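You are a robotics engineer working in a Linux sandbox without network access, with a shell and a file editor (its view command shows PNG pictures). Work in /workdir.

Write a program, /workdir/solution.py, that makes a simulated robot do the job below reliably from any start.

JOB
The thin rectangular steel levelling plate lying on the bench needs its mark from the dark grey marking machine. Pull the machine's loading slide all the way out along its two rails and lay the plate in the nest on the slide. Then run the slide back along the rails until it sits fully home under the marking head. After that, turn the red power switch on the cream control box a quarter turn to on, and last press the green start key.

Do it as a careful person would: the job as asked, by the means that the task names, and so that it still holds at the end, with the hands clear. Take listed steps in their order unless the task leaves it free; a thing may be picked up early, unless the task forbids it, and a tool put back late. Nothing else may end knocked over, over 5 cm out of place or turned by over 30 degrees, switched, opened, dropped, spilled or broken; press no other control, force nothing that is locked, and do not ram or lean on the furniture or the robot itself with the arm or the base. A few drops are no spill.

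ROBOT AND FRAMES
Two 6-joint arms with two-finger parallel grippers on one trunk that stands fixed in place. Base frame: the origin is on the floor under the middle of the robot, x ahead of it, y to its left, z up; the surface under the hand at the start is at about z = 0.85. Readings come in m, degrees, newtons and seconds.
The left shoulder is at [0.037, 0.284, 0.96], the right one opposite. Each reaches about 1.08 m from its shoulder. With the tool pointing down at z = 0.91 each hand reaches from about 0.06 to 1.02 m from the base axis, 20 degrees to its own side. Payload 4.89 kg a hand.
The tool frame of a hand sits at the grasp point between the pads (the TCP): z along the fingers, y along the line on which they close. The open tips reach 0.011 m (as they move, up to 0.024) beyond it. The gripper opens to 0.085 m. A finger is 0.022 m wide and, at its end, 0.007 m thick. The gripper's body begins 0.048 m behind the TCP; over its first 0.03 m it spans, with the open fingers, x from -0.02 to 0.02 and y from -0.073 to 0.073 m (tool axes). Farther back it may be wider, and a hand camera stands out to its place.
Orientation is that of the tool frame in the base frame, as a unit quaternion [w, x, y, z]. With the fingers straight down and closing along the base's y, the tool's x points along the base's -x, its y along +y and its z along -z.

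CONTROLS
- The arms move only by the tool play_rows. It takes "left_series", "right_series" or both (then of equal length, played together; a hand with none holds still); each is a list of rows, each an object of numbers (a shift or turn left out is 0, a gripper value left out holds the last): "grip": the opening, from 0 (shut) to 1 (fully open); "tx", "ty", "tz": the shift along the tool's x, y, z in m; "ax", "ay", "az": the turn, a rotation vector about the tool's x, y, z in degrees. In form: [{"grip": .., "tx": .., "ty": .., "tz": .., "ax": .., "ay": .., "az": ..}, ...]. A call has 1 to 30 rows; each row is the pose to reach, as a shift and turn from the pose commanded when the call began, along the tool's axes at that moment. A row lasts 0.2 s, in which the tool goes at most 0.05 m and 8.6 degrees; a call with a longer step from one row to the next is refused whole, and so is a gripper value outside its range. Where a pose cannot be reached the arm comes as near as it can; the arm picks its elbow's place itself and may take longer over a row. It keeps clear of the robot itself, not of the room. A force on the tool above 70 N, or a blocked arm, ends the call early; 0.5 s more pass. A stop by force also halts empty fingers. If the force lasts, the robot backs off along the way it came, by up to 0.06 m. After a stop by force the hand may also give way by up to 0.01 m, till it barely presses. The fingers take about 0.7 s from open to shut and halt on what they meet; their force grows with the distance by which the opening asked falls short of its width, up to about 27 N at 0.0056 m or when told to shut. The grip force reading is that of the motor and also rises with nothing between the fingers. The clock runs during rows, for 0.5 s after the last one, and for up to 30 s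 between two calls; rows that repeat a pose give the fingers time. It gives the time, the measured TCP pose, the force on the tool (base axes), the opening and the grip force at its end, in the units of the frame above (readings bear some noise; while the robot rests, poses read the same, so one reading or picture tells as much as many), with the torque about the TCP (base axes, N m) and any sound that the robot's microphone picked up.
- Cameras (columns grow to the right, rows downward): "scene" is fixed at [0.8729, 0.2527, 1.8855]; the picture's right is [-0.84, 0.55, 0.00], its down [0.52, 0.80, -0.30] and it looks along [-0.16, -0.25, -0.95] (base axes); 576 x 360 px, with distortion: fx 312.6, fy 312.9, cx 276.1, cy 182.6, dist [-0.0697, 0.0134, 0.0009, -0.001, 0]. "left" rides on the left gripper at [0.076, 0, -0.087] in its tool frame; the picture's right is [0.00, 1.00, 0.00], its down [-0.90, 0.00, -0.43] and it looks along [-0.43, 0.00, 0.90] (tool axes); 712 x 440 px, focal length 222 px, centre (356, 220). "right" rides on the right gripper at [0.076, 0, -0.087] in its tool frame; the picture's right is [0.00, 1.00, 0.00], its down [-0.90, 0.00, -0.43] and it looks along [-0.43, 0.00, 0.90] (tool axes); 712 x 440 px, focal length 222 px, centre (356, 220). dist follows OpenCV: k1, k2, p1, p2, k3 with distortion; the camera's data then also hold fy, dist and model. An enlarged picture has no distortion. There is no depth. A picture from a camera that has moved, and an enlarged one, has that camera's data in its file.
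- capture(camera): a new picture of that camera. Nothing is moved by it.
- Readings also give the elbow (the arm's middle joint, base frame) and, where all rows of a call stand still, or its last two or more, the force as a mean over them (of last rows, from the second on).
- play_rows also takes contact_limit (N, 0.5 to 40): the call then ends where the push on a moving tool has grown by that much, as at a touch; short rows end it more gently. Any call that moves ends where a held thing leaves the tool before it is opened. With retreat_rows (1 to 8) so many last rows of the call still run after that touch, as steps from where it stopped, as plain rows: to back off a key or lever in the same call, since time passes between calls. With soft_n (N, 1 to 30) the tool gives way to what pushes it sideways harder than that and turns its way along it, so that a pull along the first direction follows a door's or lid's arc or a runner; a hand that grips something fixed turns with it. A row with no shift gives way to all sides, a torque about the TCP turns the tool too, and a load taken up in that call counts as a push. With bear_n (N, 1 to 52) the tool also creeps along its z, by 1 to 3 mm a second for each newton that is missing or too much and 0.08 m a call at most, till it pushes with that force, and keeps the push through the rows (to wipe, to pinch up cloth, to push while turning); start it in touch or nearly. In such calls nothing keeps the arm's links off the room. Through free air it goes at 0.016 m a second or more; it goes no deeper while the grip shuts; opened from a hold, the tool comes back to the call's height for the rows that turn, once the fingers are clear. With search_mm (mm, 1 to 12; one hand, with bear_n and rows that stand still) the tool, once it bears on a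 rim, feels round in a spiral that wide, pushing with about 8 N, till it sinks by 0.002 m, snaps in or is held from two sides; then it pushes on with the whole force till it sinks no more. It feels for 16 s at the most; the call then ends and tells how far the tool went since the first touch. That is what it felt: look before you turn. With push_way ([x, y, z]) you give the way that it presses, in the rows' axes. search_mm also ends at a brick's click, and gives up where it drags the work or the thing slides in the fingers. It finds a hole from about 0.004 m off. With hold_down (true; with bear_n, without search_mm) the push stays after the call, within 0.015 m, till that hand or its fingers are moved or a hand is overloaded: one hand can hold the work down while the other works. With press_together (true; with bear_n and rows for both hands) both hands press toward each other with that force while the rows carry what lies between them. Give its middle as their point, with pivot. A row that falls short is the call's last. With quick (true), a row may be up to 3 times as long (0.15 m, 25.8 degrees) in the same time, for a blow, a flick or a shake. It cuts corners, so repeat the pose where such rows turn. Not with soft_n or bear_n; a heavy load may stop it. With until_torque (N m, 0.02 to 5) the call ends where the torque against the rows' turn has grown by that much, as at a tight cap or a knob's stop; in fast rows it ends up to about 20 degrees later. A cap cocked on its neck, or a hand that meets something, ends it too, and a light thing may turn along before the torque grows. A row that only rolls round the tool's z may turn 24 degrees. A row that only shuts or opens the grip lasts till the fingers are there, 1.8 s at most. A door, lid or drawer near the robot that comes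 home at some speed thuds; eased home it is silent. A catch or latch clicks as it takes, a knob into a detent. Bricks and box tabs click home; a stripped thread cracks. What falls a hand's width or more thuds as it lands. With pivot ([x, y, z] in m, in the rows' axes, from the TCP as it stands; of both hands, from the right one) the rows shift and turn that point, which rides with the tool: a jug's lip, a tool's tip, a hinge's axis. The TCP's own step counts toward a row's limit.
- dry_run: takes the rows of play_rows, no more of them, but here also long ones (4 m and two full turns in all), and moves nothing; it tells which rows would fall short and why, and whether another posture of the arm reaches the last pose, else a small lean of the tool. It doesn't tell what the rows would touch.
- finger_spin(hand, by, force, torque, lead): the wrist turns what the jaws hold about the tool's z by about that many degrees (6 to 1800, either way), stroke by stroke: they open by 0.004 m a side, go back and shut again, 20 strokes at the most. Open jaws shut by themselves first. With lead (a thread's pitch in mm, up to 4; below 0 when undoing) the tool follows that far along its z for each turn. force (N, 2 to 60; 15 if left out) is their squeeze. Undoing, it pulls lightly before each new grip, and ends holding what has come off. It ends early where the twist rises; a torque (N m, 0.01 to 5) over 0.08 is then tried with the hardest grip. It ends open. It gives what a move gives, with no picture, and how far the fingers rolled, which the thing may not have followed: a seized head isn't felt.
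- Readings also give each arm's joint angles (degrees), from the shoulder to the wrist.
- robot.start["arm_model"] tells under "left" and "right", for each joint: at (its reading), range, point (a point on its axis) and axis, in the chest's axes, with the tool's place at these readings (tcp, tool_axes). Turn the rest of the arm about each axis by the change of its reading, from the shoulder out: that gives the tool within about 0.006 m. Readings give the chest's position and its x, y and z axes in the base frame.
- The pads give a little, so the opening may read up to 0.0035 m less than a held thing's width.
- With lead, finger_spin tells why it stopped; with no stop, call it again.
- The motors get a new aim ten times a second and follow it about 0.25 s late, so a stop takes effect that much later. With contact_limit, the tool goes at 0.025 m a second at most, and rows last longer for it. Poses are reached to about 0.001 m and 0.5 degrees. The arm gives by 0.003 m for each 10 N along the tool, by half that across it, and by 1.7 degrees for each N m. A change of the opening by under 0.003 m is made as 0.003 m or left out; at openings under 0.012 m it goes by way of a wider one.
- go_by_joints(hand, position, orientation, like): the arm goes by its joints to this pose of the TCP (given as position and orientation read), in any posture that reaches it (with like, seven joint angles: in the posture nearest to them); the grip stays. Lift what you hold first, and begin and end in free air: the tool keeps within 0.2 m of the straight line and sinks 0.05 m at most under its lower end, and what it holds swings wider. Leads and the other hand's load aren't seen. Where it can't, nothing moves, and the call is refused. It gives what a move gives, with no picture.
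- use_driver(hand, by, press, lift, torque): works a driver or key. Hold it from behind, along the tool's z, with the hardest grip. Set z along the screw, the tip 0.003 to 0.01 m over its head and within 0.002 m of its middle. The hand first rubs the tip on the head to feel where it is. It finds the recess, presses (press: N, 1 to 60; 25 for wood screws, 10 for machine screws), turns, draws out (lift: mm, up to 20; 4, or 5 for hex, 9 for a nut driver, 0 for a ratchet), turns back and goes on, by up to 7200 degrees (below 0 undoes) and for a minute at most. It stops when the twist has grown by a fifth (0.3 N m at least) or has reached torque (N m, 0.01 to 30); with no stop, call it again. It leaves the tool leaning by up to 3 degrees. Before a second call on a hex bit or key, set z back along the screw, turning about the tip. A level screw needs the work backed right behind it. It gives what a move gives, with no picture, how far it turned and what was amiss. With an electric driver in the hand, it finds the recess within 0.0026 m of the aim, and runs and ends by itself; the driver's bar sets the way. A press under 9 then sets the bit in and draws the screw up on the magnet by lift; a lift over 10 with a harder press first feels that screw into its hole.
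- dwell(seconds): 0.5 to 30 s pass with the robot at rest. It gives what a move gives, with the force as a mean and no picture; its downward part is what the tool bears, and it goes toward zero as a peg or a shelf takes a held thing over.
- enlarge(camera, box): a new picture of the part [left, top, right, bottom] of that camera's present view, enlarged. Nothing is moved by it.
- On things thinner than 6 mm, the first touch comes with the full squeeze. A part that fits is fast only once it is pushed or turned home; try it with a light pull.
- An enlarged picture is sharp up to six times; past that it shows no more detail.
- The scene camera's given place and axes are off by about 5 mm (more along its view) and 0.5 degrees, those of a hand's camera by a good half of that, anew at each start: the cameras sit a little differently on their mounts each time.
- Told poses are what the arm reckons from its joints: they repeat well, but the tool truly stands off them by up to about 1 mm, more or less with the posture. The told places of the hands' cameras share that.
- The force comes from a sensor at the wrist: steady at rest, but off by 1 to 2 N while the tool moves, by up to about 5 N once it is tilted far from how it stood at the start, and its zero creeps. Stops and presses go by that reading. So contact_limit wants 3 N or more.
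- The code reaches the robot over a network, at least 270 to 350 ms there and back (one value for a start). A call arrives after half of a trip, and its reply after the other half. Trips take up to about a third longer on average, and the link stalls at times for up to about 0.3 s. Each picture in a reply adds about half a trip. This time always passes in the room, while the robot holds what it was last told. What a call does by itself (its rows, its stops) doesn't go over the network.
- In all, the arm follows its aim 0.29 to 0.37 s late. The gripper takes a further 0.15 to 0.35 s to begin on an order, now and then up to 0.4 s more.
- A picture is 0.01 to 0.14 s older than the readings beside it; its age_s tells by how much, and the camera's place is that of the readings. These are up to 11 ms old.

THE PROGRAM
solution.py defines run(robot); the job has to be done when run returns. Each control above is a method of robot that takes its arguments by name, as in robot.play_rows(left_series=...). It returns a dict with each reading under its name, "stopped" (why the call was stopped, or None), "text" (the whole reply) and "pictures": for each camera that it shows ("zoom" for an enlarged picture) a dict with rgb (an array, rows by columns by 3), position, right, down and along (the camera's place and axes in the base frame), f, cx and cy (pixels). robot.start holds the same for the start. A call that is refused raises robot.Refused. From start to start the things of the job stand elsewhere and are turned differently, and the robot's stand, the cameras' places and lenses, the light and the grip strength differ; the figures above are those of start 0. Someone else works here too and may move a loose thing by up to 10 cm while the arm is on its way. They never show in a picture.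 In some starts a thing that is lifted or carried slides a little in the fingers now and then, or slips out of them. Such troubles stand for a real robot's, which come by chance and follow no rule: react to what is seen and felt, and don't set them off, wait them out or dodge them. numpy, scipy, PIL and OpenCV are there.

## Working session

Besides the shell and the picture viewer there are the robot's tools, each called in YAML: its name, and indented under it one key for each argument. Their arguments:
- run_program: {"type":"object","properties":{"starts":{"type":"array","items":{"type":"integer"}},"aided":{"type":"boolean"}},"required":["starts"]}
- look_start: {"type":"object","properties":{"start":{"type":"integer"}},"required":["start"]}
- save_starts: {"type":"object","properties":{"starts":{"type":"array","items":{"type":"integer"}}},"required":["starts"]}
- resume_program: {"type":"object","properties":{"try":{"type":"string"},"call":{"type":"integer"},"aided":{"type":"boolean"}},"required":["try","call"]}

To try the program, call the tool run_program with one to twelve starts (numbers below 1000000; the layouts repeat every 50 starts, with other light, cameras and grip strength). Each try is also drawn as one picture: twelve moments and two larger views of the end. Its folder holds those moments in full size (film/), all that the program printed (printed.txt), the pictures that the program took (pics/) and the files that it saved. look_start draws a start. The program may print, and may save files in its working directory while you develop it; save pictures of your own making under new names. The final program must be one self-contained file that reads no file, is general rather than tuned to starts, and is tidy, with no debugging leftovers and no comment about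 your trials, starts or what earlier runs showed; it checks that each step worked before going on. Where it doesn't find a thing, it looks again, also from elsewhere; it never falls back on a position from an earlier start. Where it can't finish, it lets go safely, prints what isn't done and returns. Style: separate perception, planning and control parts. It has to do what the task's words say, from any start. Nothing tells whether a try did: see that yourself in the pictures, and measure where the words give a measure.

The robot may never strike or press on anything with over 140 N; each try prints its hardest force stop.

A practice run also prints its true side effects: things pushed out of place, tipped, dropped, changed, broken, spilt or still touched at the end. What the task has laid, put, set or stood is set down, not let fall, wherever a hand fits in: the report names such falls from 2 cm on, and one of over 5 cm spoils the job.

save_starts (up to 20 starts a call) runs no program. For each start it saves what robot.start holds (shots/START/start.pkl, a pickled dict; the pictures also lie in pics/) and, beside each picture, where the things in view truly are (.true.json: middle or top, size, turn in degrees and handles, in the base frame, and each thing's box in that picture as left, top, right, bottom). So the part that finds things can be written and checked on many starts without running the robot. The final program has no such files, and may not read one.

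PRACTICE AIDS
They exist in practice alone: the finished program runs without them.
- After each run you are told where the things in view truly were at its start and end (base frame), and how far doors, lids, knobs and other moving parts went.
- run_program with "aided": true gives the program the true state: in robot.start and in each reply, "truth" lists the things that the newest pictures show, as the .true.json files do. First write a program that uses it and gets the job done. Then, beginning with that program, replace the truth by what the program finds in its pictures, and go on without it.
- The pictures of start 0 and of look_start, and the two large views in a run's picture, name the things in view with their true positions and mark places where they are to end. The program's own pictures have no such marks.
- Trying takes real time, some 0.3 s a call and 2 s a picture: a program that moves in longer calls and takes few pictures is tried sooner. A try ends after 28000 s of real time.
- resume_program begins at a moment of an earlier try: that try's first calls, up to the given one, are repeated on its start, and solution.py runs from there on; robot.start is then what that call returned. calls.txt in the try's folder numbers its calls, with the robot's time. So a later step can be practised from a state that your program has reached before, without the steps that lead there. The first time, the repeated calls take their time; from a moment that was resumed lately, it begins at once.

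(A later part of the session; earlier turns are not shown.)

run_program:
  starts: [50,52,53,58,67,56,64,71,74,76,79,108]
  aided: true

```text
start 50: the program ran to its end; ended at 186 s after 93 calls; force stops 0; side effects: none; picture: runs/019_start50/film.png
truly, at the start (base frame, m): dot-peen marker loading slide middle [0.906, -0.1, 0.894], slid to 0.0 (shut 0.0, open 0.17); one hundred by fifty millimetre levelling plate middle [0.956, 0.298, 0.851], turned -124.0 degrees; dot-peen marker marking nest top [0.912, -0.106, 0.9], turned -135.0 degrees; dot-peen marker power switch middle [0.719, -0.182, 0.916], turned to 0.0 degrees (shut 0.0, open 90.0); dot-peen marker start key middle [0.624, -0.285, 0.92], slid to -0.0 (shut 0.0, open 0.005); dot-peen marker text dial middle [0.669, -0.231, 0.916], turned to -0.0 degrees (shut 0.0, open 90.0); dot-peen marker stylus middle [0.912, -0.106, 1.046], slid to 0.0 (shut 0.0, open 0.047)
truly, at the end (base frame, m): dot-peen marker loading slide middle [0.906, -0.1, 0.894], slid to 0.0 (shut 0.0, open 0.17); one hundred by fifty millimetre levelling plate middle [0.91, -0.105, 0.903], turned -135.0 degrees; dot-peen marker marking nest top [0.912, -0.106, 0.9], turned -135.0 degrees; dot-peen marker power switch middle [0.719, -0.182, 0.916], turned to 90.0 degrees (shut 0.0, open 90.0); dot-peen marker start key middle [0.624, -0.285, 0.92], slid to -0.0 (shut 0.0, open 0.005); dot-peen marker text dial middle [0.669, -0.231, 0.916], turned to -0.0 degrees (shut 0.0, open 90.0)
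truly, parts that move: dot-peen marker loading slide slides from 0 (shut) to 170 (open) mm: 0 at the start, 0 to 170 on the way, 0 at the end; dot-peen marker power switch turns from 0 (shut) to 90 (open) degrees: 0 at the start, 0 to 90 on the way, 90 at the end; dot-peen marker start key slides from 0 (shut) to 5 (open) mm: -0 at the start, -0 to 4.5 on the way, -0 at the end; dot-peen marker text dial turns from 0 (shut) to 90 (open) degrees: -0 at the start, -0 to -0 on the way, -0 at the end; dot-peen marker stylus slides from 0 (shut) to 47 (open) mm: 0 at the start, 0 to 45.6 on the way, 0.3 at the end; caps drawer slides from 0 (shut) to 464 (open) mm: 0 at the start, 0 to 0 on the way, 0 at the end; bushes drawer slides from 0 (shut) to 464 (open) mm: 0 at the start, 0 to 0 on the way, 0 at the end; tip dresser power switch turns from 0 (shut) to 90 (open) degrees: 0 at the start, 0 to 0 on the way, 0 at the end
calibrate find_plate slide_plate find_plate pull_slide_out pick_plate carry_plate lay_plate seat_plate push_slide_home read_panel read_panel
The plate is loaded, the power is on and the start key has been pressed.

start 52: the program ran to its end; ended at 167 s after 85 calls; force stops 0; side effects: none; picture: runs/019_start52/film.png
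truly, at the start (base frame, m): dot-peen marker loading slide middle [0.871, -0.065, 0.894], slid to 0.0 (shut 0.0, open 0.17); one hundred by fifty millimetre levelling plate middle [0.544, 0.123, 0.851], turned 19.0 degrees; dot-peen marker marking nest top [0.877, -0.071, 0.9], turned -135.0 degrees; dot-peen marker power switch middle [0.684, -0.146, 0.916], turned to 0.0 degrees (shut 0.0, open 90.0); dot-peen marker start key middle [0.589, -0.25, 0.92], slid to -0.0 (shut 0.0, open 0.005); dot-peen marker text dial middle [0.634, -0.196, 0.916], turned to -0.0 degrees (shut 0.0, open 90.0); dot-peen marker stylus middle [0.877, -0.071, 1.046], slid to 0.0 (shut 0.0, open 0.047)
truly, at the end (base frame, m): dot-peen marker loading slide middle [0.871, -0.065, 0.894], slid to 0.0 (shut 0.0, open 0.17); one hundred by fifty millimetre levelling plate middle [0.875, -0.069, 0.903], turned 45.0 degrees; dot-peen marker marking nest top [0.877, -0.071, 0.9], turned -135.0 degrees; dot-peen marker power switch middle [0.684, -0.146, 0.916], turned to 90.0 degrees (shut 0.0, open 90.0); dot-peen marker start key middle [0.589, -0.25, 0.92], slid to -0.0 (shut 0.0, open 0.005); dot-peen marker text dial middle [0.634, -0.196, 0.916], turned to -0.0 degrees (shut 0.0, open 90.0)
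truly, parts that move: dot-peen marker loading slide slides from 0 (shut) to 170 (open) mm: 0 at the start, 0 to 170 on the way, 0 at the end; dot-peen marker power switch turns from 0 (shut) to 90 (open) degrees: 0 at the start, 0 to 90 on the way, 90 at the end; dot-peen marker start key slides from 0 (shut) to 5 (open) mm: -0 at the start, -0 to 4.4 on the way, -0 at the end; dot-peen marker text dial turns from 0 (shut) to 90 (open) degrees: -0 at the start, -0 to -0 on the way, -0 at the end; dot-peen marker stylus slides from 0 (shut) to 47 (open) mm: 0 at the start, 0 to 45.6 on the way, 0.3 at the end; caps drawer slides from 0 (shut) to 464 (open) mm: 0 at the start, 0 to 0 on the way, 0 at the end; bushes drawer slides from 0 (shut) to 464 (open) mm: 0 at the start, 0 to 0 on the way, 0 at the end
calibrate find_plate pull_slide_out pick_plate carry_plate lay_plate seat_plate push_slide_home read_panel read_panel
The plate is loaded, the power is on and the start key has been pressed.

start 53: the program ran to its end; ended at 185 s after 87 calls; force stops 0; side effects: none; picture: runs/019_start53/film.png
truly, at the start (base frame, m): dot-peen marker loading slide middle [0.906, -0.1, 0.894], slid to 0.0 (shut 0.0, open 0.17); one hundred by fifty millimetre levelling plate middle [0.671, 0.042, 0.851], turned -122.0 degrees; dot-peen marker marking nest top [0.912, -0.106, 0.9], turned -135.0 degrees; dot-peen marker power switch middle [0.719, -0.182, 0.916], turned to 0.0 degrees (shut 0.0, open 90.0); dot-peen marker start key middle [0.624, -0.285, 0.92], slid to -0.0 (shut 0.0, open 0.005); dot-peen marker text dial middle [0.669, -0.231, 0.916], turned to -0.0 degrees (shut 0.0, open 90.0); mushroomed electrode middle [0.887, 0.279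, 0.88], turned -135.0 degrees; mushroomed electrode middle [0.944, 0.336, 0.88], turned -135.0 degrees
truly, at the end (base frame, m): dot-peen marker loading slide middle [0.906, -0.1, 0.894], slid to 0.0 (shut 0.0, open 0.17); one hundred by fifty millimetre levelling plate middle [0.909, -0.106, 0.903], turned -135.0 degrees; dot-peen marker marking nest top [0.912, -0.106, 0.9], turned -135.0 degrees; dot-peen marker power switch middle [0.719, -0.182, 0.916], turned to 90.0 degrees (shut 0.0, open 90.0); dot-peen marker start key middle [0.624, -0.285, 0.92], slid to -0.0 (shut 0.0, open 0.005); dot-peen marker text dial middle [0.669, -0.231, 0.916], turned to -0.0 degrees (shut 0.0, open 90.0)
truly, parts that move: dot-peen marker loading slide slides from 0 (shut) to 170 (open) mm: 0 at the start, 0 to 170 on the way, 0 at the end; dot-peen marker power switch turns from 0 (shut) to 90 (open) degrees: 0 at the start, 0 to 90 on the way, 90 at the end; dot-peen marker start key slides from 0 (shut) to 5 (open) mm: -0 at the start, -0 to 4.2 on the way, -0 at the end; dot-peen marker text dial turns from 0 (shut) to 90 (open) degrees: -0 at the start, -0 to -0 on the way, -0 at the end; caps drawer slides from 0 (shut) to 464 (open) mm: 0 at the start, 0 to 0 on the way, 0 at the end; bushes drawer slides from 0 (shut) to 464 (open) mm: 0 at the start, 0 to 0 on the way, 0 at the end; dot-peen marker stylus slides from 0 (shut) to 47 (open) mm: 0 at the start, 0 to 0 on the way, 0 at the end
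calibrate find_plate pull_slide_out pick_plate carry_plate lay_plate seat_plate push_slide_home read_panel read_panel
The plate is loaded, the power is on and the start key has been pressed.

start 58: the program ran to its end; ended at 208 s after 93 calls; force stops 0; side effects: none; picture: runs/019_start58/film.png
truly, at the start (base frame, m): dot-peen marker loading slide middle [1.011, 0.02, 0.894], slid to 0.0 (shut 0.0, open 0.17); one hundred by fifty millimetre levelling plate middle [0.65, 0.307, 0.851], turned -140.0 degrees; dot-peen marker marking nest top [1.02, 0.02, 0.9], turned -90.0 degrees; dot-peen marker power switch middle [0.937, -0.17, 0.916], turned to 0.0 degrees (shut 0.0, open 90.0); dot-peen marker start key middle [0.943, -0.31, 0.92], slid to -0.0 (shut 0.0, open 0.005)
truly, at the end (base frame, m): dot-peen marker loading slide middle [1.011, 0.02, 0.894], slid to 0.0 (shut 0.0, open 0.17); one hundred by fifty millimetre levelling plate middle [1.018, 0.02, 0.903], turned -91.0 degrees; dot-peen marker power switch middle [0.937, -0.17, 0.916], turned to 90.0 degrees (shut 0.0, open 90.0); dot-peen marker start key middle [0.943, -0.31, 0.92], slid to -0.0 (shut 0.0, open 0.005)
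truly, parts that move: dot-peen marker loading slide slides from 0 (shut) to 170 (open) mm: 0 at the start, 0 to 170 on the way, 0 at the end; dot-peen marker power switch turns from 0 (shut) to 90 (open) degrees: 0 at the start, 0 to 90 on the way, 90 at the end; dot-peen marker start key slides from 0 (shut) to 5 (open) mm: -0 at the start, -0 to 4.3 on the way, -0 at the end; tip dresser feed lever turns from 0 (shut) to 75 (open) degrees: -0 at the start, -0 to -0 on the way, -0 at the end; dot-peen marker stylus slides from 0 (shut) to 47 (open) mm: 0 at the start, 0 to 45.6 on the way, 45.6 at the end; dot-peen marker text dial turns from 0 (shut) to 90 (open) degrees: -0 at the start, -0 to -0 on the way, -0 at the end; caps drawer slides from 0 (shut) to 464 (open) mm: 0 at the start, 0 to 0 on the way, 0 at the end; bushes drawer slides from 0 (shut) to 464 (open) mm: 0 at the start, 0 to 0 on the way, 0 at the end
calibrate find_plate pull_slide_out pick_plate carry_plate lay_plate seat_plate push_slide_home read_panel calibrate read_panel
The plate is loaded, the power is on and the start key has been pressed.

start 67: the program ran to its end; ended at 284 s after 148 calls; force stops 0; side effects: none; picture: runs/019_start67/film.png
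truly, at the start (base frame, m): dot-peen marker loading slide middle [0.871, -0.065, 0.894], slid to 0.0 (shut 0.0, open 0.17); one hundred by fifty millimetre levelling plate middle [0.571, 0.087, 0.851], turned 146.0 degrees; dot-peen marker marking nest top [0.877, -0.071, 0.9], turned -135.0 degrees; dot-peen marker power switch middle [0.684, -0.146, 0.916], turned to 0.0 degrees (shut 0.0, open 90.0); dot-peen marker start key middle [0.589, -0.25, 0.92], slid to -0.0 (shut 0.0, open 0.005); dot-peen marker text dial middle [0.634, -0.196, 0.916], turned to -0.0 degrees (shut 0.0, open 90.0)
truly, at the end (base frame, m): dot-peen marker loading slide middle [0.871, -0.065, 0.894], slid to 0.0 (shut 0.0, open 0.17); one hundred by fifty millimetre levelling plate middle [0.875, -0.069, 0.903], turned -135.0 degrees; dot-peen marker power switch middle [0.684, -0.146, 0.916], turned to 90.0 degrees (shut 0.0, open 90.0); dot-peen marker start key middle [0.589, -0.25, 0.92], slid to -0.0 (shut 0.0, open 0.005); dot-peen marker text dial middle [0.634, -0.196, 0.916], turned to -0.0 degrees (shut 0.0, open 90.0)
truly, parts that move: dot-peen marker loading slide slides from 0 (shut) to 170 (open) mm: 0 at the start, 0 to 170 on the way, 0 at the end; dot-peen marker power switch turns from 0 (shut) to 90 (open) degrees: 0 at the start, 0 to 90 on the way, 90 at the end; dot-peen marker start key slides from 0 (shut) to 5 (open) mm: -0 at the start, -0 to 4.2 on the way, -0 at the end; dot-peen marker text dial turns from 0 (shut) to 90 (open) degrees: -0 at the start, -0 to -0 on the way, -0 at the end; caps drawer slides from 0 (shut) to 464 (open) mm: 0 at the start, 0 to 0 on the way, 0 at the end; bushes drawer slides from 0 (shut) to 464 (open) mm: 0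 at the start, 0 to 0 on the way, 0 at the end; dot-peen marker stylus slides from 0 (shut) to 47 (open) mm: 0 at the start, 0 to 0 on the way, 0 at the end
calibrate find_plate pull_slide_out pick_plate find_plate pick_plate carry_plate find_plate pick_plate carry_plate find_plate pick_plate find_plate pick_plate carry_plate find_plate pick_plate carry_plate lay_plate seat_plate push_slide_home read_panel read_panel
The plate is loaded, the power is on and the start key has been pressed.

start 56: the program ran to its end; ended at 179 s after 83 calls; force stops 0; side effects: none; picture: runs/019_start56/film.png
truly, at the start (base frame, m): dot-peen marker loading slide middle [0.906, -0.029, 0.894], slid to 0.0 (shut 0.0, open 0.17); one hundred by fifty millimetre levelling plate middle [0.895, 0.441, 0.851], turned -35.0 degrees; dot-peen marker marking nest top [0.912, -0.035, 0.9], turned -135.0 degrees; dot-peen marker power switch middle [0.719, -0.111, 0.916], turned to 0.0 degrees (shut 0.0, open 90.0); dot-peen marker start key middle [0.624, -0.214, 0.92], slid to -0.0 (shut 0.0, open 0.005); dot-peen marker text dial middle [0.669, -0.16, 0.916], turned to -0.0 degrees (shut 0.0, open 90.0); dot-peen marker stylus middle [0.912, -0.035, 1.046], slid to 0.0 (shut 0.0, open 0.047)
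truly, at the end (base frame, m): dot-peen marker loading slide middle [0.906, -0.029, 0.894], slid to 0.0 (shut 0.0, open 0.17); one hundred by fifty millimetre levelling plate middle [0.91, -0.033, 0.903], turned -135.0 degrees; dot-peen marker marking nest top [0.912, -0.035, 0.9], turned -135.0 degrees; dot-peen marker power switch middle [0.719, -0.111, 0.916], turned to 90.0 degrees (shut 0.0, open 90.0); dot-peen marker start key middle [0.624, -0.214, 0.92], slid to -0.0 (shut 0.0, open 0.005)
truly, parts that move: dot-peen marker loading slide slides from 0 (shut) to 170 (open) mm: 0 at the start, 0 to 170 on the way, 0 at the end; dot-peen marker power switch turns from 0 (shut) to 90 (open) degrees: 0 at the start, 0 to 90 on the way, 90 at the end; dot-peen marker start key slides from 0 (shut) to 5 (open) mm: -0 at the start, -0 to 4.5 on the way, -0 at the end; dot-peen marker text dial turns from 0 (shut) to 90 (open) degrees: -0 at the start, -0 to -0 on the way, -0 at the end; dot-peen marker stylus slides from 0 (shut) to 47 (open) mm: 0 at the start, 0 to 0 on the way, 0 at the end; caps drawer slides from 0 (shut) to 464 (open) mm: 0 at the start, 0 to 0 on the way, 0 at the end; bushes drawer slides from 0 (shut) to 464 (open) mm: 0 at the start, 0 to 0 on the way, 0 at the end; tip dresser dressing head slides from 0 (shut) to 112 (open) mm: -0 at the start, -0 to -0 on the way, -0 at the end
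calibrate find_plate pull_slide_out pick_plate carry_plate lay_plate seat_plate push_slide_home read_panel read_panel
The plate is loaded, the power is on and the start key has been pressed.

start 64: the program ran to its end; ended at 186 s after 92 calls; force stops 0; side effects: none; picture: runs/019_start64/film.png
truly, at the start (base frame, m): dot-peen marker loading slide middle [0.941, -0.065, 0.894], slid to 0.0 (shut 0.0, open 0.17); one hundred by fifty millimetre levelling plate middle [0.993, 0.298, 0.851], turned -136.0 degrees; dot-peen marker marking nest top [0.948, -0.071, 0.9], turned -135.0 degrees; dot-peen marker power switch middle [0.754, -0.146, 0.916], turned to 0.0 degrees (shut 0.0, open 90.0); dot-peen marker start key middle [0.66, -0.25, 0.92], slid to -0.0 (shut 0.0, open 0.005); dot-peen marker text dial middle [0.705, -0.196, 0.916], turned to -0.0 degrees (shut 0.0, open 90.0); dot-peen marker stylus middle [0.948, -0.071, 1.046], slid to 0.0 (shut 0.0, open 0.047)
truly, at the end (base frame, m): dot-peen marker loading slide middle [0.941, -0.065, 0.894], slid to 0.0 (shut 0.0, open 0.17); one hundred by fifty millimetre levelling plate middle [0.945, -0.069, 0.903], turned -135.0 degrees; dot-peen marker marking nest top [0.948, -0.071, 0.9], turned -135.0 degrees; dot-peen marker power switch middle [0.754, -0.146, 0.916], turned to 90.0 degrees (shut 0.0, open 90.0); dot-peen marker start key middle [0.66, -0.25, 0.92], slid to -0.0 (shut 0.0, open 0.005)
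truly, parts that move: dot-peen marker loading slide slides from 0 (shut) to 170 (open) mm: 0 at the start, 0 to 170 on the way, 0 at the end; dot-peen marker power switch turns from 0 (shut) to 90 (open) degrees: 0 at the start, 0 to 90 on the way, 90 at the end; dot-peen marker start key slides from 0 (shut) to 5 (open) mm: -0 at the start, -0 to 4.3 on the way, -0 at the end; dot-peen marker text dial turns from 0 (shut) to 90 (open) degrees: -0 at the start, -0 to -0 on the way, -0 at the end; dot-peen marker stylus slides from 0 (shut) to 47 (open) mm: 0 at the start, 0 to 45.6 on the way, 0.3 at the end; caps drawer slides from 0 (shut) to 464 (open) mm: 0 at the start, 0 to 0 on the way, 0 at the end; bushes drawer slides from 0 (shut) to 464 (open) mm: 0 at the start, 0 to 0 on the way, 0 at the end; tip dresser dressing head slides from 0 (shut) to 112 (open) mm: -0 at the start, -0 to -0 on the way, -0 at the end
calibrate find_plate slide_plate find_plate pull_slide_out pick_plate carry_plate lay_plate seat_plate push_slide_home read_panel read_panel
The plate is loaded, the power is on and the start key has been pressed.

start 71: the program ran to its end; ended at 170 s after 85 calls; force stops 0; side effects: none; picture: runs/019_start71/film.png
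truly, at the start (base frame, m): dot-peen marker loading slide middle [0.871, 0.006, 0.894], slid to 0.0 (shut 0.0, open 0.17); one hundred by fifty millimetre levelling plate middle [0.866, 0.283, 0.851], turned -4.0 degrees; dot-peen marker marking nest top [0.877, 0.0, 0.9], turned -135.0 degrees; dot-peen marker power switch middle [0.684, -0.076, 0.916], turned to 0.0 degrees (shut 0.0, open 90.0); dot-peen marker start key middle [0.589, -0.179, 0.92], slid to -0.0 (shut 0.0, open 0.005); dot-peen marker text dial middle [0.634, -0.125, 0.916], turned to -0.0 degrees (shut 0.0, open 90.0)
truly, at the end (base frame, m): dot-peen marker loading slide middle [0.871, 0.006, 0.894], slid to 0.0 (shut 0.0, open 0.17); one hundred by fifty millimetre levelling plate middle [0.875, 0.001, 0.903], turned 45.0 degrees; dot-peen marker marking nest top [0.877, 0.0, 0.9], turned -135.0 degrees; dot-peen marker power switch middle [0.684, -0.076, 0.916], turned to 90.0 degrees (shut 0.0, open 90.0); dot-peen marker start key middle [0.589, -0.179, 0.92], slid to -0.0 (shut 0.0, open 0.005)
truly, parts that move: dot-peen marker loading slide slides from 0 (shut) to 170 (open) mm: 0 at the start, 0 to 170 on the way, 0 at the end; dot-peen marker power switch turns from 0 (shut) to 90 (open) degrees: 0 at the start, 0 to 90 on the way, 90 at the end; dot-peen marker start key slides from 0 (shut) to 5 (open) mm: -0 at the start, -0 to 4.4 on the way, -0 at the end; dot-peen marker text dial turns from 0 (shut) to 90 (open) degrees: -0 at the start, -0 to -0 on the way, -0 at the end; caps drawer slides from 0 (shut) to 464 (open) mm: 0 at the start, 0 to 0 on the way, 0 at the end; bushes drawer slides from 0 (shut) to 464 (open) mm: 0 at the start, 0 to 0 on the way, 0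 at the end; dot-peen marker stylus slides from 0 (shut) to 47 (open) mm: 0 at the start, 0 to 0 on the way, 0 at the end; tip dresser power switch turns from 0 (shut) to 90 (open) degrees: 0 at the start, 0 to 0 on the way, 0 at the end
calibrate find_plate pull_slide_out pick_plate carry_plate lay_plate seat_plate push_slide_home read_panel read_panel
The plate is loaded, the power is on and the start key has been pressed.

start 74: the program ran to its end; ended at 170 s after 87 calls; force stops 0; side effects: none; picture: runs/019_start74/film.png
truly, at the start (base frame, m): dot-peen marker loading slide middle [0.906, -0.029, 0.894], slid to 0.0 (shut 0.0, open 0.17); one hundred by fifty millimetre levelling plate middle [0.794, 0.301, 0.851], turned 64.0 degrees; dot-peen marker marking nest top [0.912, -0.035, 0.9], turned -135.0 degrees; dot-peen marker power switch middle [0.719, -0.111, 0.916], turned to 0.0 degrees (shut 0.0, open 90.0); dot-peen marker start key middle [0.624, -0.214, 0.92], slid to -0.0 (shut 0.0, open 0.005); dot-peen marker text dial middle [0.669, -0.16, 0.916], turned to -0.0 degrees (shut 0.0, open 90.0); mushroomed electrode middle [0.936, 0.521, 0.88], turned -135.0 degrees
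truly, at the end (base frame, m): dot-peen marker loading slide middle [0.906, -0.029, 0.894], slid to 0.0 (shut 0.0, open 0.17); one hundred by fifty millimetre levelling plate middle [0.909, -0.034, 0.903], turned 45.0 degrees; dot-peen marker marking nest top [0.912, -0.035, 0.9], turned -135.0 degrees; dot-peen marker power switch middle [0.719, -0.111, 0.916], turned to 90.0 degrees (shut 0.0, open 90.0); dot-peen marker start key middle [0.624, -0.214, 0.92], slid to -0.0 (shut 0.0, open 0.005); dot-peen marker text dial middle [0.669, -0.16, 0.916], turned to -0.0 degrees (shut 0.0, open 90.0)
truly, parts that move: dot-peen marker loading slide slides from 0 (shut) to 170 (open) mm: 0 at the start, 0 to 170 on the way, 0 at the end; dot-peen marker power switch turns from 0 (shut) to 90 (open) degrees: 0 at the start, 0 to 90 on the way, 90 at the end; dot-peen marker start key slides from 0 (shut) to 5 (open) mm: -0 at the start, -0 to 4.4 on the way, -0 at the end; dot-peen marker text dial turns from 0 (shut) to 90 (open) degrees: -0 at the start, -0 to -0 on the way, -0 at the end; caps drawer slides from 0 (shut) to 464 (open) mm: 0 at the start, 0 to 0 on the way, 0 at the end; bushes drawer slides from 0 (shut) to 464 (open) mm: 0 at the start, 0 to 0 on the way, 0 at the end; dot-peen marker stylus slides from 0 (shut) to 47 (open) mm: 0 at the start, 0 to 0 on the way, 0 at the end
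calibrate find_plate pull_slide_out pick_plate find_plate pick_plate carry_plate lay_plate seat_plate push_slide_home read_panel read_panel
The plate is loaded, the power is on and the start key has been pressed.

start 76: the program ran to its end; ended at 190 s after 89 calls; force stops 0; side effects: none; picture: runs/019_start76/film.png
truly, at the start (base frame, m): dot-peen marker loading slide middle [0.871, 0.006, 0.894], slid to 0.0 (shut 0.0, open 0.17); one hundred by fifty millimetre levelling plate middle [0.801, 0.445, 0.851], turned 7.0 degrees; dot-peen marker marking nest top [0.877, 0.0, 0.9], turned -135.0 degrees; dot-peen marker power switch middle [0.684, -0.076, 0.916], turned to 0.0 degrees (shut 0.0, open 90.0); dot-peen marker start key middle [0.589, -0.179, 0.92], slid to -0.0 (shut 0.0, open 0.005); dot-peen marker text dial middle [0.634, -0.125, 0.916], turned to -0.0 degrees (shut 0.0, open 90.0); dot-peen marker stylus middle [0.877, 0.0, 1.046], slid to 0.0 (shut 0.0, open 0.047)
truly, at the end (base frame, m): dot-peen marker loading slide middle [0.871, 0.006, 0.894], slid to 0.0 (shut 0.0, open 0.17); one hundred by fifty millimetre levelling plate middle [0.875, 0.001, 0.903], turned 45.0 degrees; dot-peen marker marking nest top [0.877, 0.0, 0.9], turned -135.0 degrees; dot-peen marker power switch middle [0.684, -0.076, 0.916], turned to 90.0 degrees (shut 0.0, open 90.0); dot-peen marker start key middle [0.589, -0.179, 0.92], slid to -0.0 (shut 0.0, open 0.005)
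truly, parts that move: dot-peen marker loading slide slides from 0 (shut) to 170 (open) mm: 0 at the start, 0 to 170 on the way, 0 at the end; dot-peen marker power switch turns from 0 (shut) to 90 (open) degrees: 0 at the start, 0 to 90 on the way, 90 at the end; dot-peen marker start key slides from 0 (shut) to 5 (open) mm: -0 at the start, -0 to 4.4 on the way, -0 at the end; dot-peen marker text dial turns from 0 (shut) to 90 (open) degrees: -0 at the start, -0 to -0 on the way, -0 at the end; dot-peen marker stylus slides from 0 (shut) to 47 (open) mm: 0 at the start, 0 to 45.6 on the way, 45.6 at the end; caps drawer slides from 0 (shut) to 464 (open) mm: 0 at the start, 0 to 0 on the way, 0 at the end; bushes drawer slides from 0 (shut) to 464 (open) mm: 0 at the start, 0 to 0 on the way, 0 at the end; tip dresser dressing head slides from 0 (shut) to 112 (open) mm: -0 at the start, -0 to -0 on the way, -0 at the end
calibrate find_plate pull_slide_out pick_plate find_plate pick_plate carry_plate lay_plate seat_plate push_slide_home read_panel read_panel
The plate is loaded, the power is on and the start key has been pressed.

start 79: the program ran to its end; ended at 169 s after 83 calls; force stops 0; side effects: none; picture: runs/019_start79/film.png
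truly, at the start (base frame, m): dot-peen marker loading slide middle [0.906, -0.1, 0.894], slid to 0.0 (shut 0.0, open 0.17); one hundred by fifty millimetre levelling plate middle [0.877, 0.137, 0.851], turned 4.0 degrees; dot-peen marker marking nest top [0.912, -0.106, 0.9], turned -135.0 degrees; dot-peen marker power switch middle [0.719, -0.182, 0.916], turned to 0.0 degrees (shut 0.0, open 90.0); dot-peen marker start key middle [0.624, -0.285, 0.92], slid to -0.0 (shut 0.0, open 0.005); dot-peen marker text dial middle [0.669, -0.231, 0.916], turned to -0.0 degrees (shut 0.0, open 90.0); mushroomed electrode middle [0.866, 0.258, 0.88], turned -135.0 degrees
truly, at the end (base frame, m): dot-peen marker loading slide middle [0.906, -0.1, 0.894], slid to 0.0 (shut 0.0, open 0.17); one hundred by fifty millimetre levelling plate middle [0.91, -0.105, 0.903], turned 45.0 degrees; dot-peen marker marking nest top [0.912, -0.106, 0.9], turned -135.0 degrees; dot-peen marker power switch middle [0.719, -0.182, 0.916], turned to 90.0 degrees (shut 0.0, open 90.0); dot-peen marker start key middle [0.624, -0.285, 0.92], slid to -0.0 (shut 0.0, open 0.005); dot-peen marker text dial middle [0.669, -0.231, 0.916], turned to -0.0 degrees (shut 0.0, open 90.0)
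truly, parts that move: dot-peen marker loading slide slides from 0 (shut) to 170 (open) mm: 0 at the start, 0 to 170 on the way, 0 at the end; dot-peen marker power switch turns from 0 (shut) to 90 (open) degrees: 0 at the start, 0 to 90 on the way, 90 at the end; dot-peen marker start key slides from 0 (shut) to 5 (open) mm: -0 at the start, -0 to 4.5 on the way, -0 at the end; dot-peen marker text dial turns from 0 (shut) to 90 (open) degrees: -0 at the start, -0 to -0 on the way, -0 at the end; caps drawer slides from 0 (shut) to 464 (open) mm: 0 at the start, 0 to 0 on the way, 0 at the end; dot-peen marker stylus slides from 0 (shut) to 47 (open) mm: 0 at the start, 0 to 45.6 on the way, 0.3 at the end; bushes drawer slides from 0 (shut) to 464 (open) mm: 0 at the start, 0 to 0 on the way, 0 at the end
calibrate find_plate pull_slide_out pick_plate carry_plate lay_plate seat_plate push_slide_home read_panel read_panel
The plate is loaded, the power is on and the start key has been pressed.

start 108: the program ran to its end; ended at 204 s after 95 calls; force stops 0; side effects: none; picture: runs/019_start108/film.png
truly, at the start (base frame, m): dot-peen marker loading slide middle [1.011, 0.02, 0.894], slid to 0.0 (shut 0.0, open 0.17); one hundred by fifty millimetre levelling plate middle [0.65, 0.307, 0.851], turned -140.0 degrees; dot-peen marker marking nest top [1.02, 0.02, 0.9], turned -90.0 degrees; dot-peen marker power switch middle [0.937, -0.17, 0.916], turned to 0.0 degrees (shut 0.0, open 90.0); dot-peen marker start key middle [0.943, -0.31, 0.92], slid to -0.0 (shut 0.0, open 0.005); dot-peen marker text dial middle [0.937, -0.24, 0.916], turned to -0.0 degrees (shut 0.0, open 90.0)
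truly, at the end (base frame, m): dot-peen marker loading slide middle [1.011, 0.02, 0.894], slid to 0.0 (shut 0.0, open 0.17); one hundred by fifty millimetre levelling plate middle [1.017, 0.021, 0.903], turned -90.0 degrees; dot-peen marker marking nest top [1.02, 0.02, 0.9], turned -90.0 degrees; dot-peen marker power switch middle [0.937, -0.17, 0.916], turned to 90.0 degrees (shut 0.0, open 90.0); dot-peen marker start key middle [0.943, -0.31, 0.92], slid to -0.0 (shut 0.0, open 0.005)
truly, parts that move: dot-peen marker loading slide slides from 0 (shut) to 170 (open) mm: 0 at the start, 0 to 170 on the way, 0 at the end; dot-peen marker power switch turns from 0 (shut) to 90 (open) degrees: 0 at the start, 0 to 90 on the way, 90 at the end; dot-peen marker start key slides from 0 (shut) to 5 (open) mm: -0 at the start, -0 to 4.2 on the way, -0 at the end; dot-peen marker text dial turns from 0 (shut) to 90 (open) degrees: -0 at the start, -0 to -0 on the way, -0 at the end; caps drawer slides from 0 (shut) to 464 (open) mm: 0 at the start, 0 to 0 on the way, 0 at the end; bushes drawer slides from 0 (shut) to 464 (open) mm: 0 at the start, 0 to 0 on the way, 0 at the end; dot-peen marker stylus slides from 0 (shut) to 47 (open) mm: 0 at the start, 0 to 45.7 on the way, 45.7 at the end
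calibrate find_plate pull_slide_out pick_plate carry_plate lay_plate seat_plate push_slide_home read_panel calibrate read_panel
The plate is loaded, the power is on and the start key has been pressed.
```

```bash
cd /workdir; ls; ls runs | tail -20; wc -l src/*.py; cat dev/build.sh; cat dev/brief.sh
```

```text
__pycache__
dev
pics
runs
shots
solution.py
src
start0
016_start28
016_start29
017_start25
017_start26
017_start27
017_start28
017_start29
018_start23
019_start108
019_start50
019_start52
019_start53
019_start56
019_start58
019_start64
019_start67
019_start71
019_start74
019_start76
019_start79
  150 src/a_head.py
  399 src/b_perception.py
  392 src/c_planning.py
  562 src/d_control.py
 1503 total
#!/bin/bash
cd /workdir
python3 - "$1" <<'P'
import glob,sys
s='\n\n\n'.join(open(f).read().strip('\n') for f in sorted(glob.glob('src/[a-d]_*.py')))+'\n'
if sys.argv[1]!='final': s+=open('dev/footer.py').read()
open('solution.py','w').write(s); compile(s,'solution.py','exec'); print(s.count('\n'),'lines')
P
#!/bin/bash
# brief log: only pictures, perception results, stops
grep -vE '^\s*(>assign|assign ->|\[[0-9]+\] [0-9.]+ [lr] [0-9]+r  )|look_at_nest|check_slide ->|read_panel ->' /workdir/runs/$1/trace.txt | sed -E 's/stopped in row ([0-9]+).*/STOP\1/; s/ T\[[^]]*\]//; s/ cpu [0-9.]+//; s/^ +//' | cut -c1-190
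```

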